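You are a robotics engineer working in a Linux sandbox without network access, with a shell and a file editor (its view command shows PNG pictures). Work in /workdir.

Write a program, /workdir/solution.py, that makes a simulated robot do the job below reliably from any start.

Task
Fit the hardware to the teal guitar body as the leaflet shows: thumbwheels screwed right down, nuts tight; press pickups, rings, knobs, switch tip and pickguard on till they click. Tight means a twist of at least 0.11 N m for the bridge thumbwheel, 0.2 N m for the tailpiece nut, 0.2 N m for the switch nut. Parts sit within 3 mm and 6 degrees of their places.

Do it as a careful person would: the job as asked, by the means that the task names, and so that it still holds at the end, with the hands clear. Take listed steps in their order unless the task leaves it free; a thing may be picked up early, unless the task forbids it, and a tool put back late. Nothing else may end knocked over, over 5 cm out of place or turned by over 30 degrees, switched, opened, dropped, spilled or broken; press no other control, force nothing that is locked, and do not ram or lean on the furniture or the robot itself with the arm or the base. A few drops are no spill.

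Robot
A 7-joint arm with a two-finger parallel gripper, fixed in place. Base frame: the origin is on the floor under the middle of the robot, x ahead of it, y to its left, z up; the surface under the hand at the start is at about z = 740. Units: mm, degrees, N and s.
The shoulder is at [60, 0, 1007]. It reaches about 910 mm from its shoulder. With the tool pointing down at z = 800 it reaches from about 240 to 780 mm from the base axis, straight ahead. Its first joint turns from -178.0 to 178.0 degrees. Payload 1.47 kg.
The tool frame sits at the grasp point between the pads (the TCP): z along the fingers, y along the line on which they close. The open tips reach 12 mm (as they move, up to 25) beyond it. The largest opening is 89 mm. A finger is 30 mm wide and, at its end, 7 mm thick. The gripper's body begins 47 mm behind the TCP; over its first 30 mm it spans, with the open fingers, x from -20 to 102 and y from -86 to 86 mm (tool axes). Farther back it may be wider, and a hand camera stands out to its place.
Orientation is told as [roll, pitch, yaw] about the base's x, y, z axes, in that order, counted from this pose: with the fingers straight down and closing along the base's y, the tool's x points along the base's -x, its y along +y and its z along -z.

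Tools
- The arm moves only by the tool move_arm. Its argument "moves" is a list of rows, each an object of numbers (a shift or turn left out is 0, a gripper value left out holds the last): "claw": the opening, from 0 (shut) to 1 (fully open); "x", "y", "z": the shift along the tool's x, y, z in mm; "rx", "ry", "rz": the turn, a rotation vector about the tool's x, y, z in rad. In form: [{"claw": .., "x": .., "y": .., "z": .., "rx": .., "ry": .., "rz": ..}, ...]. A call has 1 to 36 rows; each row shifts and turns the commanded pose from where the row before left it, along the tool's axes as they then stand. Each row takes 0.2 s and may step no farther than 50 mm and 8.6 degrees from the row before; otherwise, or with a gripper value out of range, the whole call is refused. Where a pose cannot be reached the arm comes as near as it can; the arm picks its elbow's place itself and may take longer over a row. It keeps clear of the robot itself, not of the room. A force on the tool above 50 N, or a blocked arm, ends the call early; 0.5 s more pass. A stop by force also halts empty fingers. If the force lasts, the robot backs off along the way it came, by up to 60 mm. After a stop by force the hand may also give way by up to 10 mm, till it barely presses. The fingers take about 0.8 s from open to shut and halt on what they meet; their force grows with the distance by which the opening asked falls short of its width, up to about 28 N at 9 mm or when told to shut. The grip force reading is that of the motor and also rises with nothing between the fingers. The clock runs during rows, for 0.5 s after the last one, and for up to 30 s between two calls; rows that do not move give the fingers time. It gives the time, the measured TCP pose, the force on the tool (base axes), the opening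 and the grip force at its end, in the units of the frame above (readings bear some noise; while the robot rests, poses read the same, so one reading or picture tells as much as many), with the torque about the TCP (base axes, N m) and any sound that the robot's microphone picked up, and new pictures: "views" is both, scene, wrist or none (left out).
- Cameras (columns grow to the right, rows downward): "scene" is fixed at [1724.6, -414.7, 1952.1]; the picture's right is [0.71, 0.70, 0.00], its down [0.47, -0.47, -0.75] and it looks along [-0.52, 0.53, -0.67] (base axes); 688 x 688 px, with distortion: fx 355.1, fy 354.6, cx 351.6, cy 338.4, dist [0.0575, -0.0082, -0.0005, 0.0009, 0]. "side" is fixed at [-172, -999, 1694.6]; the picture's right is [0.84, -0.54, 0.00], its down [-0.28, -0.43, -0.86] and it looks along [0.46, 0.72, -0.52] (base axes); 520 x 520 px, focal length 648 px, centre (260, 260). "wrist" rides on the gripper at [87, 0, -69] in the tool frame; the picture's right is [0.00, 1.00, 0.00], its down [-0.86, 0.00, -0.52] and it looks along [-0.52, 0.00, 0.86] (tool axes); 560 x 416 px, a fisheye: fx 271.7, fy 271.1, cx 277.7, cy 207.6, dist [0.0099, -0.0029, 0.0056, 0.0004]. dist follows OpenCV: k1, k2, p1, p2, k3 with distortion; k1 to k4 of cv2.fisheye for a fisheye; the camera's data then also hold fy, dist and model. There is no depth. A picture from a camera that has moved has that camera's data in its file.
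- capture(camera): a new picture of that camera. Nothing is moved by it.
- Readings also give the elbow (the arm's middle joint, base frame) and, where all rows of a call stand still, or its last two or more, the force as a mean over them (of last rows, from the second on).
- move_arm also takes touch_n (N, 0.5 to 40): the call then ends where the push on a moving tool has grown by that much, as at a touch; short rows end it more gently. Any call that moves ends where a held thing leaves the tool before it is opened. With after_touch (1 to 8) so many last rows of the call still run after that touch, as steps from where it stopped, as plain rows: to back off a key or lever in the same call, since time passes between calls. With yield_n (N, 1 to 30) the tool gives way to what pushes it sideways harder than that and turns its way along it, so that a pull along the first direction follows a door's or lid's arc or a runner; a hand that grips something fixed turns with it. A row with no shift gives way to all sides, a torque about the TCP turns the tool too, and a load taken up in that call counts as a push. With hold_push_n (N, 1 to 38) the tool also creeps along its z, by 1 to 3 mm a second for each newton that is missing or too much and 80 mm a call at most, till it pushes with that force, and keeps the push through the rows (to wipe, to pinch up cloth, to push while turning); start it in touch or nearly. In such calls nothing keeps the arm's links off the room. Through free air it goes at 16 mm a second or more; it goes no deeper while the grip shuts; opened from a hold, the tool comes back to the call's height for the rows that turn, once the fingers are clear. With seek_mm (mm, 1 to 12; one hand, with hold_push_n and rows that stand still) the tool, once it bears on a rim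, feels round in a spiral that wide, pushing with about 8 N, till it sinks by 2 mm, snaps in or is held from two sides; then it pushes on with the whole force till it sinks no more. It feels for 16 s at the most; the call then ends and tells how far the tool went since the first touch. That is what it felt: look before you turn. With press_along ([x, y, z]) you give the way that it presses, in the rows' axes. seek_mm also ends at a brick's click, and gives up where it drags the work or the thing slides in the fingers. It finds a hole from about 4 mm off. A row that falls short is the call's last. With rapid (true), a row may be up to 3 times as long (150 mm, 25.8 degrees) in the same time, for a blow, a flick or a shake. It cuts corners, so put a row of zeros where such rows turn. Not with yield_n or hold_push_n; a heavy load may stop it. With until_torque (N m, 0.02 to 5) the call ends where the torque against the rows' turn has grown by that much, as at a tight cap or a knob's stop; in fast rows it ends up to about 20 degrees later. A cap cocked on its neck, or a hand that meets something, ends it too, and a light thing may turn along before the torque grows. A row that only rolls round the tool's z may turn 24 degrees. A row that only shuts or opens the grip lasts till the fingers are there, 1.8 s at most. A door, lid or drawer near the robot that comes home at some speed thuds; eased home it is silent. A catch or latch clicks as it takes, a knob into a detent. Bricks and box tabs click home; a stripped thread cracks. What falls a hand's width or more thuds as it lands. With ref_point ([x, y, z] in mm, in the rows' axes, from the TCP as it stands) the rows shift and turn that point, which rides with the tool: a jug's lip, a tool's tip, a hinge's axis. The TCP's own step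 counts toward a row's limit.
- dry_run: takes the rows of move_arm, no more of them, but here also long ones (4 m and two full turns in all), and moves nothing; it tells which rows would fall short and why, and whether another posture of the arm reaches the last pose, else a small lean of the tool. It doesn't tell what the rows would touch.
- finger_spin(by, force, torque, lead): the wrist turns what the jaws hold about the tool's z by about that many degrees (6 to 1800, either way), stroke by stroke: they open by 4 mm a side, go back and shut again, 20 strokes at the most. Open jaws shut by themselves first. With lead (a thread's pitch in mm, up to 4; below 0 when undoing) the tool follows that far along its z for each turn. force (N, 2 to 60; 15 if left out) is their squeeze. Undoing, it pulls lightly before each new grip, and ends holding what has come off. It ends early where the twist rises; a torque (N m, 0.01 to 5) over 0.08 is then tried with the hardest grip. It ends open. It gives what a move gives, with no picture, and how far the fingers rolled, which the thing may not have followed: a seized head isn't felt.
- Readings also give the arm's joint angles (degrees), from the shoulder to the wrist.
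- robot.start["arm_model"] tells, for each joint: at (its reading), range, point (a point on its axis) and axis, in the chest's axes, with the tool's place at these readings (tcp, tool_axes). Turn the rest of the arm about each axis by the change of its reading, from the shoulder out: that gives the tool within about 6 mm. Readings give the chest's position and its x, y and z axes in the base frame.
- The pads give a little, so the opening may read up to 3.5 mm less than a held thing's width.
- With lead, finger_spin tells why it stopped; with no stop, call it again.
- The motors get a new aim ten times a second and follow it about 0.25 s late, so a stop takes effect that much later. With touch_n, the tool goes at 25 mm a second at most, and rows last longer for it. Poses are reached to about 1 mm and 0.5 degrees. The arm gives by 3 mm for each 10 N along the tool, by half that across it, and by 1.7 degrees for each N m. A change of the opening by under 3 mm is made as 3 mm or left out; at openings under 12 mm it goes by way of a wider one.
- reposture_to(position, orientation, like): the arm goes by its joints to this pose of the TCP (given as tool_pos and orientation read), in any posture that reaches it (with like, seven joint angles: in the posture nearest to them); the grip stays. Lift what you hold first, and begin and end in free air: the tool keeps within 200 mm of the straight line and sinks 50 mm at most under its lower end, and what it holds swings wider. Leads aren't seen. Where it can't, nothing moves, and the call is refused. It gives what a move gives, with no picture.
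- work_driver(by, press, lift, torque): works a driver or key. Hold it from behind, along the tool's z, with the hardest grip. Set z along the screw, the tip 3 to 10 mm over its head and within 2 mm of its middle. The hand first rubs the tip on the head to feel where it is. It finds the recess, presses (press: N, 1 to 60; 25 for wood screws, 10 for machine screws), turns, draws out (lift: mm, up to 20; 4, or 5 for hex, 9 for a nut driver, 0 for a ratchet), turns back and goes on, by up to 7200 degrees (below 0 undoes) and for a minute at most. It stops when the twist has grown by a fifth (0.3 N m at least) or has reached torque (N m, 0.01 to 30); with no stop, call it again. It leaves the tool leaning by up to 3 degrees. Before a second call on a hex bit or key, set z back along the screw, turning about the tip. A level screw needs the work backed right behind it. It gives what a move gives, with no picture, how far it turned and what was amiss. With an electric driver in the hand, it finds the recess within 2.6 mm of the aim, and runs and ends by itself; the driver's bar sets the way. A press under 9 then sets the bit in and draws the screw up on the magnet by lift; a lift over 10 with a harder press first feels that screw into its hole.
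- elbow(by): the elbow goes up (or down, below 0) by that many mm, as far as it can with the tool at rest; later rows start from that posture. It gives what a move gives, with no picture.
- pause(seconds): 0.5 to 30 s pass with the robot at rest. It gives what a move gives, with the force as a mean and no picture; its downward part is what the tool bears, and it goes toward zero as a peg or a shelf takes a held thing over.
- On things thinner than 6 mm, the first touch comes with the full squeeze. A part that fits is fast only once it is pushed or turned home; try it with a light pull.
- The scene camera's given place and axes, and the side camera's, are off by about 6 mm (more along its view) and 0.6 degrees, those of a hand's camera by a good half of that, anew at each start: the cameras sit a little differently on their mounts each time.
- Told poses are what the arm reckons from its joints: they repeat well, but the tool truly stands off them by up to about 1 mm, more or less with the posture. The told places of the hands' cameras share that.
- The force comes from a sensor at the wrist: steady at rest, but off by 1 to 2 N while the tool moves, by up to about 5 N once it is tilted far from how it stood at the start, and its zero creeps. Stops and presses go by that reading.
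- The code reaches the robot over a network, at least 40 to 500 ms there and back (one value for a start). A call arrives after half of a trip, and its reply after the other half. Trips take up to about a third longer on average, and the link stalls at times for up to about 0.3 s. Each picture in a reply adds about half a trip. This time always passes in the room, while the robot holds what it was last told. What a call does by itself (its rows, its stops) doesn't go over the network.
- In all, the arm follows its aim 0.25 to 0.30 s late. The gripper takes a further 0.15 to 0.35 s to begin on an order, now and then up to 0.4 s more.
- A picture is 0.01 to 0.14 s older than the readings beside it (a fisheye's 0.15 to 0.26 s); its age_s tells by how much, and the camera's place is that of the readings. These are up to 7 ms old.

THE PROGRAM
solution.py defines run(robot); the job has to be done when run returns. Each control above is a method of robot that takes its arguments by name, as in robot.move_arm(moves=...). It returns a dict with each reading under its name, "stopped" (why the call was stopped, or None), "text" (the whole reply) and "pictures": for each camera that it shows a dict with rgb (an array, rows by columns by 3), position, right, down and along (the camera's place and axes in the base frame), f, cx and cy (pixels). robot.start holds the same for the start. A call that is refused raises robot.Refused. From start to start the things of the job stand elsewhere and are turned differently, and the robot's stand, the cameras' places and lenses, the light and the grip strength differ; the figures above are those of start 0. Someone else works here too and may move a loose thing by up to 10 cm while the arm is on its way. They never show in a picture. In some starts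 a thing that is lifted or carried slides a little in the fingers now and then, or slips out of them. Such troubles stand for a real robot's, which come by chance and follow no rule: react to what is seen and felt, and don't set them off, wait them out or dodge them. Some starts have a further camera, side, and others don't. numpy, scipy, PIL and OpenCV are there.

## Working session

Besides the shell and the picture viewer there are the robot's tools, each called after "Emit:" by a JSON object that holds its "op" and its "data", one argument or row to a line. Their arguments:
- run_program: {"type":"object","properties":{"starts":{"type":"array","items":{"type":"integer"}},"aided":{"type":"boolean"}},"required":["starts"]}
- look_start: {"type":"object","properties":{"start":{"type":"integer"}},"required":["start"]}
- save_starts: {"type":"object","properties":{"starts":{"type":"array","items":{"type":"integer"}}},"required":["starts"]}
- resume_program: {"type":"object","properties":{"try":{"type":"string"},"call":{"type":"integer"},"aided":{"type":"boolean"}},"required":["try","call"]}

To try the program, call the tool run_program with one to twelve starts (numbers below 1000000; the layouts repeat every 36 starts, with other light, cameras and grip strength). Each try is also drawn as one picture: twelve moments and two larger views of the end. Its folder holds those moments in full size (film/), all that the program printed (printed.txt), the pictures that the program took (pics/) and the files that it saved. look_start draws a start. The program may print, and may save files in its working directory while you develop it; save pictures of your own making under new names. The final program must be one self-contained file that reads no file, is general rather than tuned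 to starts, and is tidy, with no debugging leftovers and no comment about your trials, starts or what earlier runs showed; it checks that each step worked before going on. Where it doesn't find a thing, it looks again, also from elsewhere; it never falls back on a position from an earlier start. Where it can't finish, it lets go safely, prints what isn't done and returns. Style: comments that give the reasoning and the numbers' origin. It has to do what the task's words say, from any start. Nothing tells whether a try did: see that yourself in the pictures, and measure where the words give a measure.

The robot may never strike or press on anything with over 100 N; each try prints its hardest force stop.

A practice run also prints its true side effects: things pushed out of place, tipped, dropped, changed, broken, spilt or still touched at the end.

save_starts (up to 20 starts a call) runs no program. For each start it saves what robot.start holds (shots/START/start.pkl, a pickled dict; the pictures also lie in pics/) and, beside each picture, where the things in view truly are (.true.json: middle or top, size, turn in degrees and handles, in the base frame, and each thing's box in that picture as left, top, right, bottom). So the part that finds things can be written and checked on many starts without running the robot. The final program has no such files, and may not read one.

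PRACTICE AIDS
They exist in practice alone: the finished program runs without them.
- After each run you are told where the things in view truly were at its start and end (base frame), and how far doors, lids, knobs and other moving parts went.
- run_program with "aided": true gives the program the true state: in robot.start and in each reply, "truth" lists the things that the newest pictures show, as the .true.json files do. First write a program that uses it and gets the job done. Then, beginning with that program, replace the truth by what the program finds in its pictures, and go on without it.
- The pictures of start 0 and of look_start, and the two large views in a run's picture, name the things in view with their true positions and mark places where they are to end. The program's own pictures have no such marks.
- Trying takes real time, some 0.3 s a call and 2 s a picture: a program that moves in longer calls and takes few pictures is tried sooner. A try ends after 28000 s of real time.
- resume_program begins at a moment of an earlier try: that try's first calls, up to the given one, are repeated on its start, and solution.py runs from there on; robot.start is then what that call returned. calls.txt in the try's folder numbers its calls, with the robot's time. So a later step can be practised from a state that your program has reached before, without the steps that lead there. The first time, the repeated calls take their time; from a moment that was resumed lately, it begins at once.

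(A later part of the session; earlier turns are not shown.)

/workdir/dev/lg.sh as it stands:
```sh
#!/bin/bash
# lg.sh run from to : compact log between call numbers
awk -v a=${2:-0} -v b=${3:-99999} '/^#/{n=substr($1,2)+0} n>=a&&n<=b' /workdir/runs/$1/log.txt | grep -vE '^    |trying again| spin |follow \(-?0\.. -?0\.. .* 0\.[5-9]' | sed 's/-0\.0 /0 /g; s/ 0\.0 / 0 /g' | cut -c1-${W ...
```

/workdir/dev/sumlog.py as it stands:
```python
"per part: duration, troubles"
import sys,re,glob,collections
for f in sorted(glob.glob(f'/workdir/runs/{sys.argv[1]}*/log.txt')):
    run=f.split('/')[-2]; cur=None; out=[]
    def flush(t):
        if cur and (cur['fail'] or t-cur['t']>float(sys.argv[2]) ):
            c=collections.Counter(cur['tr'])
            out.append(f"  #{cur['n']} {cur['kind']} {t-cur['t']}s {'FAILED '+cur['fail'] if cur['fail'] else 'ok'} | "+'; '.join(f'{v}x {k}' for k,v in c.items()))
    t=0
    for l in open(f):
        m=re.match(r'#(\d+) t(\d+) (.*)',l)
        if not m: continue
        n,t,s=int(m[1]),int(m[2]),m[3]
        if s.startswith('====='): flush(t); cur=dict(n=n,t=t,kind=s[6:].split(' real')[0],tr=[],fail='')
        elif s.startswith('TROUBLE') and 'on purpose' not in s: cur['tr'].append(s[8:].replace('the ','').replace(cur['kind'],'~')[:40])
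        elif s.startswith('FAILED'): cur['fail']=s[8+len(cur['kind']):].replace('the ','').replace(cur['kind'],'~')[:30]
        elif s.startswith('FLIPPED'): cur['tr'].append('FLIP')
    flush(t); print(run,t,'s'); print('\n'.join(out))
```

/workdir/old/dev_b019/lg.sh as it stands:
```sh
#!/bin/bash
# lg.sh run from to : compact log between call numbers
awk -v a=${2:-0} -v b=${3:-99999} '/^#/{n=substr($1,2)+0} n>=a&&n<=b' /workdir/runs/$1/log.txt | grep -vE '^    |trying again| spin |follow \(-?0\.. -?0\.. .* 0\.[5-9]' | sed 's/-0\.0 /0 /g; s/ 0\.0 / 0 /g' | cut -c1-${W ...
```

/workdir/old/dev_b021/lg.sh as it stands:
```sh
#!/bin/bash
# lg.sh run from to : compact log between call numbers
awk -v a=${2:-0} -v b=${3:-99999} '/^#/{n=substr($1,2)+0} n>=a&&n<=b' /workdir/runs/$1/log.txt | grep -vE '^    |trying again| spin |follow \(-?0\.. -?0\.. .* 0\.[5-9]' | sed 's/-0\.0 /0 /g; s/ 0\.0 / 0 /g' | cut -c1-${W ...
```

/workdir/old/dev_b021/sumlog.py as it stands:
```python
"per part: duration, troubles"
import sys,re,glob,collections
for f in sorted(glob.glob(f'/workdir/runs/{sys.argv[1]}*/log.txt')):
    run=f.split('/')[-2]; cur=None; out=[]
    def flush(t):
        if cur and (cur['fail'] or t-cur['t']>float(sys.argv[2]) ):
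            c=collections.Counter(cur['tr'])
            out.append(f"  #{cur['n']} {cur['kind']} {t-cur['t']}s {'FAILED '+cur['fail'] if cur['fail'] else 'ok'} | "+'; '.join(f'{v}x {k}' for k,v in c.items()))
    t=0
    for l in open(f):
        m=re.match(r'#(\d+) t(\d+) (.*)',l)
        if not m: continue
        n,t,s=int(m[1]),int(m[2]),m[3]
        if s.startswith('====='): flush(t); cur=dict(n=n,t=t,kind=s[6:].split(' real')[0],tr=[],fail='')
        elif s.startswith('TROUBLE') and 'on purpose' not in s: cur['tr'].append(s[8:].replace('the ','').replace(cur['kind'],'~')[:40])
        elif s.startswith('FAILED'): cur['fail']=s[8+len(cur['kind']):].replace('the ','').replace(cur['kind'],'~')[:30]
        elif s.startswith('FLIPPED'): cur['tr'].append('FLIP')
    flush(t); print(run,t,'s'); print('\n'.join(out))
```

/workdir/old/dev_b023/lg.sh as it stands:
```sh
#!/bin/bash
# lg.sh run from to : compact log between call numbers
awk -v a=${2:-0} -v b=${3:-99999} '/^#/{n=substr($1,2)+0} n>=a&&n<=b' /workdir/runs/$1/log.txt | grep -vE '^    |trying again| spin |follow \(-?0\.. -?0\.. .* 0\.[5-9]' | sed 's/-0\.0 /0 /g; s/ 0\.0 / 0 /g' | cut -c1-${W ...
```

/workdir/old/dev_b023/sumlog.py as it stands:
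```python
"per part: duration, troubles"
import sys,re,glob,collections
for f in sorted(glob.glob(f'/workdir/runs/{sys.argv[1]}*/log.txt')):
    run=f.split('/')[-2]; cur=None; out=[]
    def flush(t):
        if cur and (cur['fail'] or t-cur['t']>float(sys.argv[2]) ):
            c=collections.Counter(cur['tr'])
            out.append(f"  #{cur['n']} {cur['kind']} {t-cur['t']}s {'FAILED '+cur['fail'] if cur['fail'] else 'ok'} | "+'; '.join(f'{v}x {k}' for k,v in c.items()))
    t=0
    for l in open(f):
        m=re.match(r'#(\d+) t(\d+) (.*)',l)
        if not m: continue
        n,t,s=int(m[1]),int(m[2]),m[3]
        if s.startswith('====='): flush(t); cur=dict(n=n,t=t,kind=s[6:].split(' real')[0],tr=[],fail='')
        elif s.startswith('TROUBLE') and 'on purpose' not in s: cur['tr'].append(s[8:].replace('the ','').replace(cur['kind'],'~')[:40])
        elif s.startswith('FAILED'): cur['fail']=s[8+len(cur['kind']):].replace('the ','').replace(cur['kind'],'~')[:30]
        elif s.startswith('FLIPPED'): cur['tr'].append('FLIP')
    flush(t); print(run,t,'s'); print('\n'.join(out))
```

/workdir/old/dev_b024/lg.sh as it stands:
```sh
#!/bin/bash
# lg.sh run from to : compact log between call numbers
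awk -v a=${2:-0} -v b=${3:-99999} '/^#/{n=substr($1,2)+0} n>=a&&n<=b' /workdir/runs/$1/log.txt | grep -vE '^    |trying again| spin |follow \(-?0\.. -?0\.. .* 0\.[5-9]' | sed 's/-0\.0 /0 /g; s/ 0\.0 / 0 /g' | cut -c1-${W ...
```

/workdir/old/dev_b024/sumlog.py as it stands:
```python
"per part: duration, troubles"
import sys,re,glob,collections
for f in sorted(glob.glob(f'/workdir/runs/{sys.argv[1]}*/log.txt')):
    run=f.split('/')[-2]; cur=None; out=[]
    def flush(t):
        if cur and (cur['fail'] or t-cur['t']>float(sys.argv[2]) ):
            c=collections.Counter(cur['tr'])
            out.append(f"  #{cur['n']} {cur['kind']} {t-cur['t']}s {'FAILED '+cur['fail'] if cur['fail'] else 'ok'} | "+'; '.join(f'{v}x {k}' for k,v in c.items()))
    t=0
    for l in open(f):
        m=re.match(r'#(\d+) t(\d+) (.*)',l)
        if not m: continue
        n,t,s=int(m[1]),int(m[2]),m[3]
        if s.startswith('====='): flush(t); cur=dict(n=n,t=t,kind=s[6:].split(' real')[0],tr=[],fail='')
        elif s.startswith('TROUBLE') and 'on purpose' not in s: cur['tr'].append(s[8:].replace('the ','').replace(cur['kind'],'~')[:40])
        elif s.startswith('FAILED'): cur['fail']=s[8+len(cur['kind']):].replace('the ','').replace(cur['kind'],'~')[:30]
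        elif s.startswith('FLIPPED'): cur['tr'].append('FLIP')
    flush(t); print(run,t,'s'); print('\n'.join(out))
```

Emit:
{"op": "run_program", "data": {
  "starts": [552,553,554,555,556,557,558,559,560,561,562,563],
  "aided": true
}}

```text
start 552: the program ran to its end; ended at 2445 s after 1091 calls; force stops 0; side effects: none; picture: runs/024_start552/film.png
truly, at the start (base frame, mm): guitar body middle [609.0, 23.0, 777.0], turned -90.0 degrees; guitar bridge middle [633.0, 405.0, 755.0], turned 0.0 degrees; tailpiece middle [670.0, 404.0, 756.0], turned 2.0 degrees; control plate middle [718.0, 365.0, 757.0], turned -90.0 degrees; bridge thumbwheel middle [545.0, 472.0, 749.0], turned -131.0 degrees; bridge thumbwheel middle [485.0, 365.0, 752.0], turned -90.0 degrees; tailpiece nut middle [593.0, 475.0, 748.0], turned 126.0 degrees; tailpiece nut middle [591.0, 338.0, 754.0], turned 20.0 degrees; neck pickup middle [389.0, -289.0, 753.0], turned 164.0 degrees; middle pickup middle [512.0, -255.0, 761.0], turned -90.0 degrees; bridge pickup middle [503.0, -335.0, 761.0], turned -19.0 degrees; pickup ring middle [612.0, -280.0, 752.0], turned -90.0 degrees; pickup ring middle [612.0, -370.0, 752.0], turned -90.0 degrees; switch nut middle [485.0, 303.0, 752.0], turned -90.0 degrees; switch tip middle [532.0, 270.0, 754.0], turned -168.0 degrees; dome knob middle [417.0, 433.0, 749.0], turned 168.0 degrees
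truly, at the end (base frame, mm): guitar body middle [608.0, 23.0, 777.0], turned -90.0 degrees; guitar bridge middle [613.0, 99.0, 802.0], turned 90.0 degrees; tailpiece middle [614.0, 148.0, 795.0], turned -89.0 degrees; control plate middle [519.0, 74.0, 785.0], turned -91.0 degrees; bridge thumbwheel middle [650.0, 99.0, 791.0], turned 72.0 degrees; bridge thumbwheel middle [576.0, 99.0, 791.0], turned -89.0 degrees; tailpiece nut middle [654.0, 149.0, 800.0], turned -124.0 degrees; tailpiece nut middle [572.0, 149.0, 800.0], turned -3.0 degrees; neck pickup middle [613.0, -63.0, 786.0], turned -90.0 degrees; middle pickup middle [613.0, -6.0, 786.0], turned 90.0 degrees; bridge pickup middle [613.0, 51.0, 787.0], turned -90.0 degrees; pickup ring middle [613.0, 51.0, 789.0], turned -90.0 degrees; pickup ring middle [613.0, -63.0, 789.0], turned -90.0 degrees; switch nut middle [519.0, 10.0, 791.0], turned -96.0 degrees; switch tip middle [519.0, 10.0, 812.0], turned 74.0 degrees; dome knob middle [519.0, 102.0, 800.0], turned 116.0 degrees

start 553: the program ran to its end; ended at 1258 s after 505 calls; force stops 0; side effects: none; picture: runs/024_start553/film.png
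truly, at the start (base frame, mm): guitar body middle [659.0, -77.0, 777.0], turned -90.0 degrees; guitar bridge middle [683.0, 305.0, 755.0], turned 0.0 degrees; tailpiece middle [720.0, 230.0, 756.0], turned 0.0 degrees; control plate middle [768.0, 265.0, 757.0], turned -90.0 degrees; bridge thumbwheel middle [535.0, 327.0, 752.0], turned -90.0 degrees; bridge thumbwheel middle [535.0, 265.0, 752.0], turned -90.0 degrees; tailpiece nut middle [561.0, 375.0, 748.0], turned 179.0 degrees; tailpiece nut middle [641.0, 265.0, 754.0], turned -90.0 degrees; neck pickup middle [439.0, -458.0, 753.0], turned -171.0 degrees; middle pickup middle [578.0, -323.0, 757.0], turned 90.0 degrees; bridge pickup middle [494.0, -330.0, 759.0], turned -124.0 degrees; pickup ring middle [662.0, -380.0, 752.0], turned -90.0 degrees; pickup ring middle [662.0, -470.0, 752.0], turned -90.0 degrees; switch nut middle [511.0, 166.0, 751.0], turned -4.0 degrees; switch tip middle [686.0, 221.0, 754.0], turned 135.0 degrees; dome knob middle [462.0, 345.0, 749.0], turned -147.0 degrees
truly, at the end (base frame, mm): guitar body middle [658.0, -78.0, 777.0], turned -90.0 degrees; guitar bridge middle [663.0, -2.0, 802.0], turned 90.0 degrees; tailpiece middle [663.0, 48.0, 795.0], turned 91.0 degrees; control plate middle [768.0, 265.0, 757.0], turned -90.0 degrees; bridge thumbwheel middle [626.0, -2.0, 791.0], turned 173.0 degrees; bridge thumbwheel middle [700.0, -1.0, 791.0], turned -85.0 degrees; tailpiece nut middle [561.0, 375.0, 748.0], turned 179.0 degrees; tailpiece nut middle [621.0, 48.0, 800.0], turned -44.0 degrees; neck pickup middle [439.0, -458.0, 753.0], turned -171.0 degrees; middle pickup middle [578.0, -322.0, 757.0], turned 90.0 degrees; bridge pickup middle [493.0,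 -330.0, 759.0], turned -124.0 degrees; pickup ring middle [662.0, -380.0, 752.0], turned -90.0 degrees; pickup ring middle [662.0, -470.0, 752.0], turned -90.0 degrees; switch nut middle [511.0, 166.0, 751.0], turned -4.0 degrees; switch tip middle [684.0, 220.0, 754.0], turned 135.0 degrees; dome knob middle [462.0, 345.0, 749.0], turned -147.0 degrees

start 554: the program ran to its end; ended at 2388 s after 1079 calls; force stops 0; side effects: none; picture: runs/024_start554/film.png
truly, at the start (base frame, mm): guitar body middle [652.0, -35.0, 777.0], turned -86.0 degrees; guitar bridge middle [694.0, 303.0, 755.0], turned -173.0 degrees; tailpiece middle [734.0, 285.0, 756.0], turned 2.0 degrees; control plate middle [780.0, 322.0, 757.0], turned -88.0 degrees; bridge thumbwheel middle [547.0, 388.0, 752.0], turned 27.0 degrees; bridge thumbwheel middle [548.0, 314.0, 752.0], turned -88.0 degrees; tailpiece nut middle [637.0, 396.0, 754.0], turned -89.0 degrees; tailpiece nut middle [653.0, 318.0, 754.0], turned -88.0 degrees; neck pickup middle [374.0, -335.0, 753.0], turned -76.0 degrees; middle pickup middle [488.0, -324.0, 753.0], turned -180.0 degrees; bridge pickup middle [580.0, -375.0, 761.0], turned 168.0 degrees; pickup ring middle [662.0, -330.0, 752.0], turned -90.0 degrees; pickup ring middle [662.0, -420.0, 752.0], turned -90.0 degrees; switch nut middle [527.0, 241.0, 752.0], turned 163.0 degrees; switch tip middle [612.0, 219.0, 754.0], turned -108.0 degrees; dome knob middle [492.0, 410.0, 749.0], turned -72.0 degrees
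truly, at the end (base frame, mm): guitar body middle [652.0, -36.0, 777.0], turned -86.0 degrees; guitar bridge middle [652.0, 40.0, 802.0], turned -86.0 degrees; tailpiece middle [648.0, 89.0, 795.0], turned -86.0 degrees; control plate middle [560.0, 11.0, 785.0], turned -86.0 degrees; bridge thumbwheel middle [614.0, 38.0, 791.0], turned -71.0 degrees; bridge thumbwheel middle [688.0, 43.0, 791.0], turned -130.0 degrees; tailpiece nut middle [688.0, 93.0, 800.0], turned -30.0 degrees; tailpiece nut middle [607.0, 88.0, 800.0], turned -92.0 degrees; neck pickup middle [662.0, -121.0, 786.0], turned -86.0 degrees; middle pickup middle [658.0, -64.0, 786.0], turned 94.0 degrees; bridge pickup middle [654.0, -7.0, 786.0], turned 94.0 degrees; pickup ring middle [654.0, -7.0, 789.0], turned 94.0 degrees; pickup ring middle [662.0, -121.0, 789.0], turned -85.0 degrees; switch nut middle [563.0, -54.0, 791.0], turned 11.0 degrees; switch tip middle [563.0, -54.0, 812.0], turned 77.0 degrees; dome knob middle [560.0, -2.0, 800.0], turned -120.0 degrees

start 555: the program ran to its end; ended at 2436 s after 1252 calls; force stops 1, the hardest at 50 N; side effects: none; picture: runs/024_start555/film.png
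truly, at the start (base frame, mm): guitar body middle [653.0, -14.0, 777.0], turned -92.0 degrees; guitar bridge middle [749.0, 430.0, 747.0], turned 98.0 degrees; tailpiece middle [528.0, 426.0, 748.0], turned 90.0 degrees; control plate middle [768.0, 315.0, 757.0], turned -90.0 degrees; bridge thumbwheel middle [535.0, 377.0, 752.0], turned -90.0 degrees; bridge thumbwheel middle [535.0, 315.0, 752.0], turned -90.0 degrees; tailpiece nut middle [641.0, 377.0, 754.0], turned -90.0 degrees; tailpiece nut middle [641.0, 315.0, 754.0], turned -90.0 degrees; neck pickup middle [447.0, -464.0, 753.0], turned -148.0 degrees; middle pickup middle [560.0, -286.0, 757.0], turned 78.0 degrees; bridge pickup middle [562.0, -365.0, 761.0], turned -90.0 degrees; pickup ring middle [662.0, -330.0, 752.0], turned -90.0 degrees; pickup ring middle [662.0, -420.0, 752.0], turned -90.0 degrees; switch nut middle [501.0, 248.0, 749.0], turned 11.0 degrees; switch tip middle [634.0, 414.0, 754.0], turned 77.0 degrees; dome knob middle [476.0, 356.0, 749.0], turned 33.0 degrees
truly, at the end (base frame, mm): guitar body middle [653.0, -14.0, 777.0], turned -92.0 degrees; guitar bridge middle [749.0, 430.0, 747.0], turned 98.0 degrees; tailpiece middle [528.0, 426.0, 748.0], turned 90.0 degrees; control plate middle [768.0, 315.0, 757.0], turned -90.0 degrees; bridge thumbwheel middle [391.0, 101.0, 744.0], turned -79.0 degrees; bridge thumbwheel middle [624.0, 63.0, 791.0], turned -99.0 degrees; tailpiece nut middle [641.0, 377.0, 754.0], turned -90.0 degrees; tailpiece nut middle [641.0, 315.0, 754.0], turned -90.0 degrees; neck pickup middle [447.0, -464.0, 753.0], turned -148.0 degrees; middle pickup middle [560.0, -286.0, 757.0], turned 78.0 degrees; bridge pickup middle [562.0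, -365.0, 761.0], turned -90.0 degrees; pickup ring middle [662.0, -330.0, 752.0], turned -90.0 degrees; pickup ring middle [662.0, -420.0, 752.0], turned -90.0 degrees; switch nut middle [500.0, 248.0, 749.0], turned 11.0 degrees; switch tip middle [634.0, 414.0, 754.0], turned 80.0 degrees; dome knob middle [476.0, 356.0, 749.0], turned 33.0 degrees

start 556: the program ran to its end; ended at 3198 s after 1295 calls; force stops 0; side effects: none; picture: runs/024_start556/film.png
truly, at the start (base frame, mm): guitar body middle [659.0, -77.0, 777.0], turned -90.0 degrees; guitar bridge middle [707.0, 347.0, 755.0], turned 36.0 degrees; tailpiece middle [720.0, 230.0, 756.0], turned 0.0 degrees; control plate middle [768.0, 265.0, 757.0], turned -90.0 degrees; bridge thumbwheel middle [535.0, 327.0, 752.0], turned -90.0 degrees; bridge thumbwheel middle [535.0, 265.0, 752.0], turned -90.0 degrees; tailpiece nut middle [641.0, 327.0, 754.0], turned -90.0 degrees; tailpiece nut middle [641.0, 265.0, 754.0], turned -90.0 degrees; neck pickup middle [494.0, -526.0, 758.0], turned 4.0 degrees; middle pickup middle [604.0, -384.0, 757.0], turned -166.0 degrees; bridge pickup middle [519.0, -438.0, 761.0], turned -14.0 degrees; pickup ring middle [427.0, -334.0, 744.0], turned 10.0 degrees; pickup ring middle [662.0, -352.0, 752.0], turned -2.0 degrees; switch nut middle [502.0, 197.0, 749.0], turned -63.0 degrees; switch tip middle [685.0, 156.0, 749.0], turned -79.0 degrees; dome knob middle [516.0, 374.0, 753.0], turned 68.0 degrees
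truly, at the end (base frame, mm): guitar body middle [659.0, -77.0, 777.0], turned -90.0 degrees; guitar bridge middle [665.0, -1.0, 802.0], turned -90.0 degrees; tailpiece middle [665.0, 48.0, 795.0], turned 90.0 degrees; control plate middle [570.0, -26.0, 785.0], turned -91.0 degrees; bridge thumbwheel middle [701.0, -1.0, 791.0], turned 123.0 degrees; bridge thumbwheel middle [627.0, -1.0, 791.0], turned 118.0 degrees; tailpiece nut middle [705.0, 49.0, 800.0], turned 172.0 degrees; tailpiece nut middle [623.0, 49.0, 800.0], turned 4.0 degrees; neck pickup middle [664.0, -163.0, 786.0], turned 90.0 degrees; middle pickup middle [664.0, -106.0, 786.0], turned 90.0 degrees; bridge pickup middle [664.0, -49.0, 786.0], turned -90.0 degrees; pickup ring middle [664.0, -163.0, 789.0], turned 90.0 degrees; pickup ring middle [664.0, -49.0, 789.0], turned -91.0 degrees; switch nut middle [570.0, -90.0, 791.0], turned -18.0 degrees; switch tip middle [570.0, -90.0, 811.0], turned 91.0 degrees; dome knob middle [570.0, -38.0, 800.0], turned 72.0 degrees

start 557: the program ran to its end; ended at 2799 s after 1202 calls; force stops 0; side effects: none; picture: runs/024_start557/film.png
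truly, at the start (base frame, mm): guitar body middle [600.0, -23.0, 777.0], turned -92.0 degrees; guitar bridge middle [633.0, 355.0, 755.0], turned 0.0 degrees; tailpiece middle [670.0, 280.0, 756.0], turned 0.0 degrees; control plate middle [718.0, 315.0, 757.0], turned -90.0 degrees; bridge thumbwheel middle [485.0, 377.0, 752.0], turned -90.0 degrees; bridge thumbwheel middle [485.0, 315.0, 752.0], turned -90.0 degrees; tailpiece nut middle [591.0, 377.0, 754.0], turned -90.0 degrees; tailpiece nut middle [591.0, 315.0, 754.0], turned -90.0 degrees; neck pickup middle [398.0, -412.0, 753.0], turned 139.0 degrees; middle pickup middle [464.0, -279.0, 757.0], turned 132.0 degrees; bridge pickup middle [512.0, -365.0, 761.0], turned -90.0 degrees; pickup ring middle [578.0, -285.0, 752.0], turned -51.0 degrees; pickup ring middle [612.0, -420.0, 752.0], turned -90.0 degrees; switch nut middle [485.0, 253.0, 752.0], turned -90.0 degrees; switch tip middle [599.0, 435.0, 746.0], turned -106.0 degrees; dome knob middle [542.0, 425.0, 753.0], turned -79.0 degrees
truly, at the end (base frame, mm): guitar body middle [599.0, -23.0, 777.0], turned -92.0 degrees; guitar bridge middle [607.0, 53.0, 802.0], turned 89.0 degrees; tailpiece middle [610.0, 102.0, 795.0], turned 88.0 degrees; control plate middle [512.0, 31.0, 785.0], turned -92.0 degrees; bridge thumbwheel middle [644.0, 51.0, 791.0], turned -67.0 degrees; bridge thumbwheel middle [570.0, 54.0, 791.0], turned 117.0 degrees; tailpiece nut middle [650.0, 101.0, 800.0], turned 170.0 degrees; tailpiece nut middle [568.0, 104.0, 800.0], turned 158.0 degrees; neck pickup middle [600.0, -109.0, 786.0], turned -92.0 degrees; middle pickup middle [603.0, -52.0, 786.0], turned 88.0 degrees; bridge pickup middle [605.0, 5.0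, 785.0], turned -92.0 degrees; pickup ring middle [605.0, 5.0, 789.0], turned 88.0 degrees; pickup ring middle [600.0, -109.0, 789.0], turned -92.0 degrees; switch nut middle [509.0, -32.0, 791.0], turned -94.0 degrees; switch tip middle [509.0, -32.0, 811.0], turned -174.0 degrees; dome knob middle [512.0, 20.0, 800.0], turned -82.0 degrees

start 558: the program ran to its end; ended at 2085 s after 942 calls; force stops 0; side effects: none; picture: runs/024_start558/film.png
truly, at the start (base frame, mm): guitar body middle [609.0, 73.0, 777.0], turned -90.0 degrees; guitar bridge middle [633.0, 455.0, 755.0], turned 0.0 degrees; tailpiece middle [670.0, 380.0, 756.0], turned 0.0 degrees; control plate middle [718.0, 415.0, 757.0], turned -90.0 degrees; bridge thumbwheel middle [485.0, 477.0, 752.0], turned -90.0 degrees; bridge thumbwheel middle [485.0, 415.0, 752.0], turned -90.0 degrees; tailpiece nut middle [575.0, 521.0, 751.0], turned -25.0 degrees; tailpiece nut middle [591.0, 415.0, 754.0], turned -90.0 degrees; neck pickup middle [360.0, -360.0, 753.0], turned 101.0 degrees; middle pickup middle [438.0, -186.0, 754.0], turned 180.0 degrees; bridge pickup middle [494.0, -256.0, 761.0], turned 93.0 degrees; pickup ring middle [611.0, -184.0, 752.0], turned 110.0 degrees; pickup ring middle [612.0, -320.0, 752.0], turned -90.0 degrees; switch nut middle [472.0, 307.0, 749.0], turned 128.0 degrees; switch tip middle [641.0, 363.0, 754.0], turned 75.0 degrees; dome knob middle [526.0, 454.0, 757.0], turned 144.0 degrees
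truly, at the end (base frame, mm): guitar body middle [609.0, 72.0, 777.0], turned -90.0 degrees; guitar bridge middle [614.0, 148.0, 802.0], turned 90.0 degrees; tailpiece middle [613.0, 198.0, 795.0], turned 90.0 degrees; control plate middle [732.0, 417.0, 751.0], turned -90.0 degrees; bridge thumbwheel middle [650.0, 148.0, 791.0], turned -88.0 degrees; bridge thumbwheel middle [576.0, 148.0, 791.0], turned 21.0 degrees; tailpiece nut middle [654.0, 198.0, 800.0], turned -116.0 degrees; tailpiece nut middle [572.0, 198.0, 800.0], turned 102.0 degrees; neck pickup middle [614.0, -14.0, 785.0], turned -90.0 degrees; middle pickup middle [614.0, 43.0, 786.0], turned 90.0 degrees; bridge pickup middle [614.0, 100.0, 786.0], turned -90.0 degrees; pickup ring middle [614.0, -14.0, 789.0], turned -90.0 degrees; pickup ring middle [614.0, 100.0, 789.0], turned -90.0 degrees; switch nut middle [468.0, 308.0, 748.0], turned 144.0 degrees; switch tip middle [628.0, 366.0, 754.0], turned 74.0 degrees; dome knob middle [515.0, 458.0, 757.0], turned 144.0 degrees

start 559: the program ran to its end; ended at 2470 s after 1050 calls; force stops 0; side effects: none; picture: runs/024_start559/film.png
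truly, at the start (base frame, mm): guitar body middle [659.0, -77.0, 777.0], turned -90.0 degrees; guitar bridge middle [683.0, 305.0, 755.0], turned 0.0 degrees; tailpiece middle [720.0, 230.0, 756.0], turned 0.0 degrees; control plate middle [768.0, 265.0, 757.0], turned -90.0 degrees; bridge thumbwheel middle [578.0, 370.0, 750.0], turned -145.0 degrees; bridge thumbwheel middle [535.0, 265.0, 752.0], turned -90.0 degrees; tailpiece nut middle [641.0, 327.0, 754.0], turned -90.0 degrees; tailpiece nut middle [683.0, 203.0, 754.0], turned -96.0 degrees; neck pickup middle [391.0, -477.0, 753.0], turned -132.0 degrees; middle pickup middle [567.0, -395.0, 757.0], turned 130.0 degrees; bridge pickup middle [472.0, -321.0, 753.0], turned 154.0 degrees; pickup ring middle [659.0, -361.0, 752.0], turned -30.0 degrees; pickup ring middle [662.0, -470.0, 752.0], turned -90.0 degrees; switch nut middle [517.0, 173.0, 752.0], turned -179.0 degrees; switch tip middle [641.0, 203.0, 758.0], turned -90.0 degrees; dome knob middle [599.0, 316.0, 757.0], turned 76.0 degrees
truly, at the end (base frame, mm): guitar body middle [659.0, -77.0, 777.0], turned -90.0 degrees; guitar bridge middle [665.0, -1.0, 802.0], turned 90.0 degrees; tailpiece middle [665.0, 48.0, 795.0], turned 90.0 degrees; control plate middle [570.0, -26.0, 785.0], turned -91.0 degrees; bridge thumbwheel middle [701.0, -1.0, 791.0], turned 30.0 degrees; bridge thumbwheel middle [627.0, -1.0, 791.0], turned -87.0 degrees; tailpiece nut middle [623.0, 49.0, 800.0], turned -148.0 degrees; tailpiece nut middle [705.0, 49.0, 800.0], turned 168.0 degrees; neck pickup middle [664.0, -164.0, 785.0], turned 90.0 degrees; middle pickup middle [664.0, -106.0, 786.0], turned 90.0 degrees; bridge pickup middle [664.0, -49.0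, 786.0], turned 90.0 degrees; pickup ring middle [664.0, -49.0, 789.0], turned 89.0 degrees; pickup ring middle [664.0, -163.0, 789.0], turned -90.0 degrees; switch nut middle [570.0, -89.0, 791.0], turned 178.0 degrees; switch tip middle [570.0, -89.0, 811.0], turned -124.0 degrees; dome knob middle [570.0, 3.0, 800.0], turned 73.0 degrees

start 560: the program ran to its end; ended at 2526 s after 1160 calls; force stops 0; side effects: none; picture: runs/024_start560/film.png
truly, at the start (base frame, mm): guitar body middle [617.0, -24.0, 777.0], turned -90.0 degrees; guitar bridge middle [633.0, 355.0, 755.0], turned 0.0 degrees; tailpiece middle [670.0, 280.0, 756.0], turned 0.0 degrees; control plate middle [718.0, 315.0, 757.0], turned -90.0 degrees; bridge thumbwheel middle [485.0, 377.0, 752.0], turned -90.0 degrees; bridge thumbwheel middle [485.0, 315.0, 752.0], turned -90.0 degrees; tailpiece nut middle [576.0, 421.0, 751.0], turned -104.0 degrees; tailpiece nut middle [591.0, 315.0, 754.0], turned -90.0 degrees; neck pickup middle [512.0, -437.0, 761.0], turned -90.0 degrees; middle pickup middle [450.0, -257.0, 754.0], turned 73.0 degrees; bridge pickup middle [421.0, -357.0, 753.0], turned 167.0 degrees; pickup ring middle [573.0, -318.0, 752.0], turned -145.0 degrees; pickup ring middle [612.0, -420.0, 752.0], turned -90.0 degrees; switch nut middle [485.0, 253.0, 752.0], turned -90.0 degrees; switch tip middle [584.0, 207.0, 746.0], turned -98.0 degrees; dome knob middle [529.0, 434.0, 751.0], turned -179.0 degrees
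truly, at the end (base frame, mm): guitar body middle [616.0, -24.0, 777.0], turned -90.0 degrees; guitar bridge middle [622.0, 51.0, 802.0], turned 90.0 degrees; tailpiece middle [621.0, 101.0, 795.0], turned 90.0 degrees; control plate middle [527.0, 28.0, 785.0], turned -91.0 degrees; bridge thumbwheel middle [584.0, 52.0, 791.0], turned 21.0 degrees; bridge thumbwheel middle [658.0, 52.0, 791.0], turned 115.0 degrees; tailpiece nut middle [661.0, 102.0, 800.0], turned -14.0 degrees; tailpiece nut middle [579.0, 102.0, 800.0], turned -126.0 degrees; neck pickup middle [621.0, -110.0, 786.0], turned 90.0 degrees; middle pickup middle [621.0, -53.0, 786.0], turned -90.0 degrees; bridge pickup middle [621.0, 4.0, 786.0], turned -90.0 degrees; pickup ring middle [621.0, 4.0, 789.0], turned -90.0 degrees; pickup ring middle [621.0, -110.0, 789.0], turned -90.0 degrees; switch nut middle [527.0, -37.0, 791.0], turned 57.0 degrees; switch tip middle [527.0, -37.0, 812.0], turned 125.0 degrees; dome knob middle [527.0, 15.0, 800.0], turned 22.0 degrees

start 561: the program ran to its end; ended at 2491 s after 1063 calls; force stops 0; side effects: none; picture: runs/024_start561/film.png
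truly, at the start (base frame, mm): guitar body middle [659.0, -77.0, 777.0], turned -90.0 degrees; guitar bridge middle [683.0, 305.0, 755.0], turned 0.0 degrees; tailpiece middle [685.0, 188.0, 756.0], turned -163.0 degrees; control plate middle [768.0, 265.0, 757.0], turned -90.0 degrees; bridge thumbwheel middle [535.0, 327.0, 752.0], turned -90.0 degrees; bridge thumbwheel middle [535.0, 265.0, 752.0], turned -90.0 degrees; tailpiece nut middle [641.0, 327.0, 754.0], turned -90.0 degrees; tailpiece nut middle [641.0, 265.0, 754.0], turned -90.0 degrees; neck pickup middle [496.0, -505.0, 759.0], turned -92.0 degrees; middle pickup middle [471.0, -301.0, 749.0], turned 129.0 degrees; bridge pickup middle [485.0, -413.0, 758.0], turned -126.0 degrees; pickup ring middle [662.0, -380.0, 752.0], turned -90.0 degrees; pickup ring middle [662.0, -470.0, 752.0], turned -90.0 degrees; switch nut middle [485.0, 145.0, 744.0], turned 108.0 degrees; switch tip middle [715.0, 307.0, 754.0], turned 173.0 degrees; dome knob middle [415.0, 343.0, 749.0], turned -24.0 degrees
truly, at the end (base frame, mm): guitar body middle [659.0, -77.0, 777.0], turned -90.0 degrees; guitar bridge middle [665.0, -2.0, 802.0], turned 90.0 degrees; tailpiece middle [664.0, 48.0, 795.0], turned -90.0 degrees; control plate middle [570.0, -26.0, 785.0], turned -91.0 degrees; bridge thumbwheel middle [627.0, -1.0, 791.0], turned 10.0 degrees; bridge thumbwheel middle [701.0, -1.0, 791.0], turned -88.0 degrees; tailpiece nut middle [705.0, 49.0, 800.0], turned 176.0 degrees; tailpiece nut middle [623.0, 49.0, 800.0], turned 54.0 degrees; neck pickup middle [664.0, -163.0, 785.0], turned -90.0 degrees; middle pickup middle [664.0, -106.0, 786.0], turned -90.0 degrees; bridge pickup middle [664.0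, -49.0, 786.0], turned -90.0 degrees; pickup ring middle [664.0, -49.0, 789.0], turned -90.0 degrees; pickup ring middle [664.0, -163.0, 790.0], turned -91.0 degrees; switch nut middle [570.0, -89.0, 791.0], turned 94.0 degrees; switch tip middle [570.0, -89.0, 812.0], turned 68.0 degrees; dome knob middle [570.0, -37.0, 800.0], turned -25.0 degrees

start 562: the program ran to its end; ended at 2786 s after 1215 calls; force stops 0; side effects: none; picture: runs/024_start562/film.png
truly, at the start (base frame, mm): guitar body middle [609.0, -27.0, 777.0], turned -90.0 degrees; guitar bridge middle [633.0, 355.0, 755.0], turned 0.0 degrees; tailpiece middle [669.0, 239.0, 756.0], turned -179.0 degrees; control plate middle [718.0, 315.0, 757.0], turned -90.0 degrees; bridge thumbwheel middle [485.0, 377.0, 752.0], turned -90.0 degrees; bridge thumbwheel middle [485.0, 315.0, 752.0], turned -90.0 degrees; tailpiece nut middle [620.0, 426.0, 748.0], turned -12.0 degrees; tailpiece nut middle [579.0, 252.0, 755.0], turned -158.0 degrees; neck pickup middle [512.0, -437.0, 761.0], turned -90.0 degrees; middle pickup middle [559.0, -256.0, 749.0], turned -90.0 degrees; bridge pickup middle [428.0, -376.0, 753.0], turned -171.0 degrees; pickup ring middle [612.0, -330.0, 752.0], turned -90.0 degrees; pickup ring middle [612.0, -420.0, 752.0], turned -90.0 degrees; switch nut middle [526.0, 204.0, 749.0], turned 54.0 degrees; switch tip middle [666.0, 321.0, 754.0], turned -177.0 degrees; dome knob middle [367.0, 399.0, 749.0], turned 69.0 degrees
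truly, at the end (base frame, mm): guitar body middle [607.0, -28.0, 777.0], turned -89.0 degrees; guitar bridge middle [612.0, 48.0, 802.0], turned 91.0 degrees; tailpiece middle [611.0, 98.0, 795.0], turned 92.0 degrees; control plate middle [518.0, 23.0, 785.0], turned -90.0 degrees; bridge thumbwheel middle [574.0, 47.0, 791.0], turned 39.0 degrees; bridge thumbwheel middle [648.0, 48.0, 791.0], turned 120.0 degrees; tailpiece nut middle [651.0, 98.0, 800.0], turned -119.0 degrees; tailpiece nut middle [569.0, 97.0, 800.0], turned -70.0 degrees; neck pickup middle [613.0, -114.0, 786.0], turned 91.0 degrees; middle pickup middle [613.0, -57.0, 786.0], turned -89.0 degrees; bridge pickup middle [612.0, 0.0, 786.0], turned -89.0 degrees; pickup ring middle [612.0, 0.0, 789.0], turned -89.0 degrees; pickup ring middle [613.0, -114.0, 789.0], turned 91.0 degrees; switch nut middle [518.0, -41.0, 791.0], turned 60.0 degrees; switch tip middle [518.0, -41.0, 811.0], turned 81.0 degrees; dome knob middle [517.0, 51.0, 800.0], turned -40.0 degrees

start 563: the program ran to its end; ended at 2658 s after 1095 calls; force stops 0; side effects: none; picture: runs/024_start563/film.png
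truly, at the start (base frame, mm): guitar body middle [659.0, 23.0, 777.0], turned -90.0 degrees; guitar bridge middle [699.0, 454.0, 755.0], turned 160.0 degrees; tailpiece middle [720.0, 330.0, 756.0], turned 0.0 degrees; control plate middle [768.0, 365.0, 757.0], turned -90.0 degrees; bridge thumbwheel middle [535.0, 427.0, 752.0], turned -90.0 degrees; bridge thumbwheel middle [535.0, 365.0, 752.0], turned -90.0 degrees; tailpiece nut middle [641.0, 427.0, 754.0], turned -90.0 degrees; tailpiece nut middle [641.0, 365.0, 754.0], turned -90.0 degrees; neck pickup middle [481.0, -389.0, 758.0], turned -143.0 degrees; middle pickup middle [562.0, -255.0, 761.0], turned -90.0 degrees; bridge pickup middle [562.0, -315.0, 761.0], turned -90.0 degrees; pickup ring middle [396.0, -240.0, 744.0], turned -137.0 degrees; pickup ring middle [641.0, -326.0, 752.0], turned -172.0 degrees; switch nut middle [516.0, 322.0, 752.0], turned -31.0 degrees; switch tip middle [670.0, 254.0, 746.0], turned 126.0 degrees; dome knob middle [600.0, 459.0, 757.0], turned -162.0 degrees
truly, at the end (base frame, mm): guitar body middle [659.0, 22.0, 777.0], turned -90.0 degrees; guitar bridge middle [664.0, 98.0, 802.0], turned 90.0 degrees; tailpiece middle [664.0, 148.0, 795.0], turned -89.0 degrees; control plate middle [570.0, 73.0, 785.0], turned -91.0 degrees; bridge thumbwheel middle [627.0, 98.0, 791.0], turned -88.0 degrees; bridge thumbwheel middle [701.0, 98.0, 791.0], turned -79.0 degrees; tailpiece nut middle [704.0, 148.0, 800.0], turned 174.0 degrees; tailpiece nut middle [622.0, 148.0, 800.0], turned -95.0 degrees; neck pickup middle [664.0, -64.0, 786.0], turned -90.0 degrees; middle pickup middle [664.0, -7.0, 786.0], turned 90.0 degrees; bridge pickup middle [664.0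, 50.0, 786.0], turned 90.0 degrees; pickup ring middle [664.0, -64.0, 789.0], turned -91.0 degrees; pickup ring middle [664.0, 50.0, 789.0], turned -90.0 degrees; switch nut middle [570.0, 10.0, 791.0], turned -39.0 degrees; switch tip middle [570.0, 10.0, 812.0], turned -101.0 degrees; dome knob middle [569.0, 142.0, 800.0], turned -161.0 degrees
```

```bash
cd /workdir; python dev/sumlog.py 024 330; for r in 553 555 558; do echo == $r; tail -3 runs/024_start$r/log.txt | cut -c1-200; done
```

```text
024_start552 2445 s

024_start553 1258 s
  #220 tailpiece nut 683s ok | 15x ~ isn't between fingers
024_start554 2388 s

024_start555 2436 s
  #10 thumbwheel 2424s ok | 10x fingers didn't close on ~'s sides; 4x part slipped out of fingers; 1x ~ doesn't get tight
024_start556 3198 s
  #886 switch nut 331s ok | 
024_start557 2799 s
  #10 thumbwheel 381s ok | 1x part slipped out of fingers
024_start558 2085 s
  #658 control plate 503s ok | 2x fingers didn't close on ~'s sides
024_start559 2469 s

024_start560 2526 s

024_start561 2491 s

024_start562 2786 s
  #398 middle pickup 443s ok | 2x part slipped out of fingers
024_start563 2658 s

== 553
Stopped: the tailpiece nut doesn't get home.
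Not fitted: tailpiece nut, tailpiece nut, bridge pickup, middle pickup, neck pickup, ring, ring, control plate, switch nut, knob, knob, knob, switch tip, pickguard.
#505 t1258 ===== end real 2372 cpu 85 MB 286
== 555
#1249 t2430 move_arm p=[396.9 101.9 787.0] F=[0.6 -0.7 0.4] w=0.0 stopped in row 3: the held thing left the tool
Not fitted: thumbwheel, thumbwheel, tailpiece, bridge, tailpiece nut, tailpiece nut, bridge pickup, middle pickup, neck pickup, ring, ring, control plate, switch nut, knob, knob, knob, switch tip, pic
#1252 t2436 ===== end real 3439 cpu 321 MB 302
== 558
Stopped: no loose control plate is found.
Not fitted: control plate, switch nut, knob, knob, knob, switch tip, pickguard.
#942 t2085 ===== end real 3732 cpu 243 MB 293
```

```bash
cd /workdir; grep -n '=====' runs/024_start553/log.txt | tail -2; W=220 dev/lg.sh 024_start553 300 9999 | head -70
```

```text
71:#220 t575 ===== tailpiece nut real 1286 cpu 73 MB 286
174:#505 t1258 ===== end real 2372 cpu 85 MB 286
#306 t870 inspect tailpiece nut (0.7 0 0.5 -0.5 -4.7 -0.1) 0.60 0.84
#314 t887 finger_spin p=[620.7 48.3 832.2] F=[0.5 -0.2 0.3] w=0.0 fingers rolled: 0 | strokes: 0
#315 t889 TROUBLE the tailpiece nut isn't between the fingers
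#323 t900 inspect tailpiece nut (0.6 -0.1 0.5 -1.1 -4.4 -0.3) 0.59 0.84
#331 t918 finger_spin p=[621.2 48.0 832.2] F=[0.3 -0.4 -0.1] w=0.0 fingers rolled: 0 | strokes: 0 | stopped: the jaws are shut, and hold nothing
#332 t920 TROUBLE the tailpiece nut isn't between the fingers
#340 t932 inspect tailpiece nut (1.2 0.2 -0.3 -0.2 -5.6 0.1) 0.60 0.82
#348 t971 finger_spin p=[620.6 48.5 832.0] F=[0.2 0.1 0.7] w=0.0 fingers rolled: 15.0 | strokes: 2
#349 t973 TROUBLE the tailpiece nut isn't between the fingers
#357 t984 inspect tailpiece nut (1.2 0 0.4 0 -6.2 0.1) 0.58 0.83
#365 t1001 finger_spin p=[621.0 47.4 832.3] F=[0.7 0.4 -0.6] w=0.0 fingers rolled: 0 | strokes: 0
#366 t1003 TROUBLE the tailpiece nut isn't between the fingers
#374 t1015 inspect tailpiece nut (0.7 0 0.1 -1.2 -4.3 0.1) 0.61 0.83
#382 t1032 finger_spin p=[620.3 48.5 832.2] F=[0.6 -0.2 -0.5] w=0.0 fingers rolled: 0 | strokes: 0
#383 t1034 TROUBLE the tailpiece nut isn't between the fingers
#391 t1046 inspect tailpiece nut (0.2 0.1 0.4 0.3 4.9 0.1) 0.62 0.83
#399 t1063 finger_spin p=[620.9 47.5 831.8] F=[0.6 0.4 -0.3] w=0.0 fingers rolled: 0 | strokes: 0
#400 t1065 TROUBLE the tailpiece nut isn't between the fingers
#408 t1077 inspect tailpiece nut (0.5 -0.3 -0.2 -2.9 -0.1 0.1) 0.61 0.84
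#416 t1094 finger_spin p=[619.9 48.1 832.1] F=[0.8 0.5 0.1] w=0.0 fingers rolled: 0 | strokes: 0
#417 t1096 TROUBLE the tailpiece nut isn't between the fingers
#425 t1108 inspect tailpiece nut (0.9 0.2 0.1 0.1 -4.3 0.0) 0.57 0.84
#433 t1125 finger_spin p=[620.5 48.0 832.0] F=[0.6 0.3 0.0] w=0.0 fingers rolled: 0 | strokes: 0
#434 t1127 TROUBLE the tailpiece nut isn't between the fingers
#442 t1139 inspect tailpiece nut (1.1 0 0.0 -0.9 -4.3 -0.1) 0.61 0.85
#450 t1156 finger_spin p=[620.3 48.9 832.1] F=[0.3 0.2 0.8] w=0.0 fingers rolled: 0 | strokes: 0
#451 t1158 TROUBLE the tailpiece nut isn't between the fingers
#459 t1170 inspect tailpiece nut (0.7 0 0.2 -1.1 -4.9 -0.2) 0.61 0.82
#467 t1188 finger_spin p=[620.9 48.6 832.0] F=[1.4 0.2 -0.5] w=0.0 fingers rolled: 0 | strokes: 0
#468 t1190 TROUBLE the tailpiece nut isn't between the fingers
#476 t1202 inspect tailpiece nut (0.6 0.6 0.8 5.1 -3.6 -0.3) 0.60 0.86
#484 t1218 finger_spin p=[620.6 47.8 832.1] F=[0.3 -0.5 0.7] w=0.0 fingers rolled: 0 | strokes: 0
#485 t1221 TROUBLE the tailpiece nut isn't between the fingers
#493 t1232 inspect tailpiece nut (0.8 -0.2 -0.5 -2.4 -2.7 -0.0) 0.61 0.85
#501 t1249 finger_spin p=[620.5 47.3 832.2] F=[0.8 -0.2 0.5] w=0.0 fingers rolled: 0 | strokes: 0
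#502 t1252 TROUBLE the tailpiece nut isn't between the fingers
Stopped: the tailpiece nut doesn't get home.
Not fitted: tailpiece nut, tailpiece nut, bridge pickup, middle pickup, neck pickup, ring, ring, control plate, switch nut, knob, knob, knob, switch tip, pickguard.
#505 t1258 ===== end real 2372 cpu 85 MB 286
```

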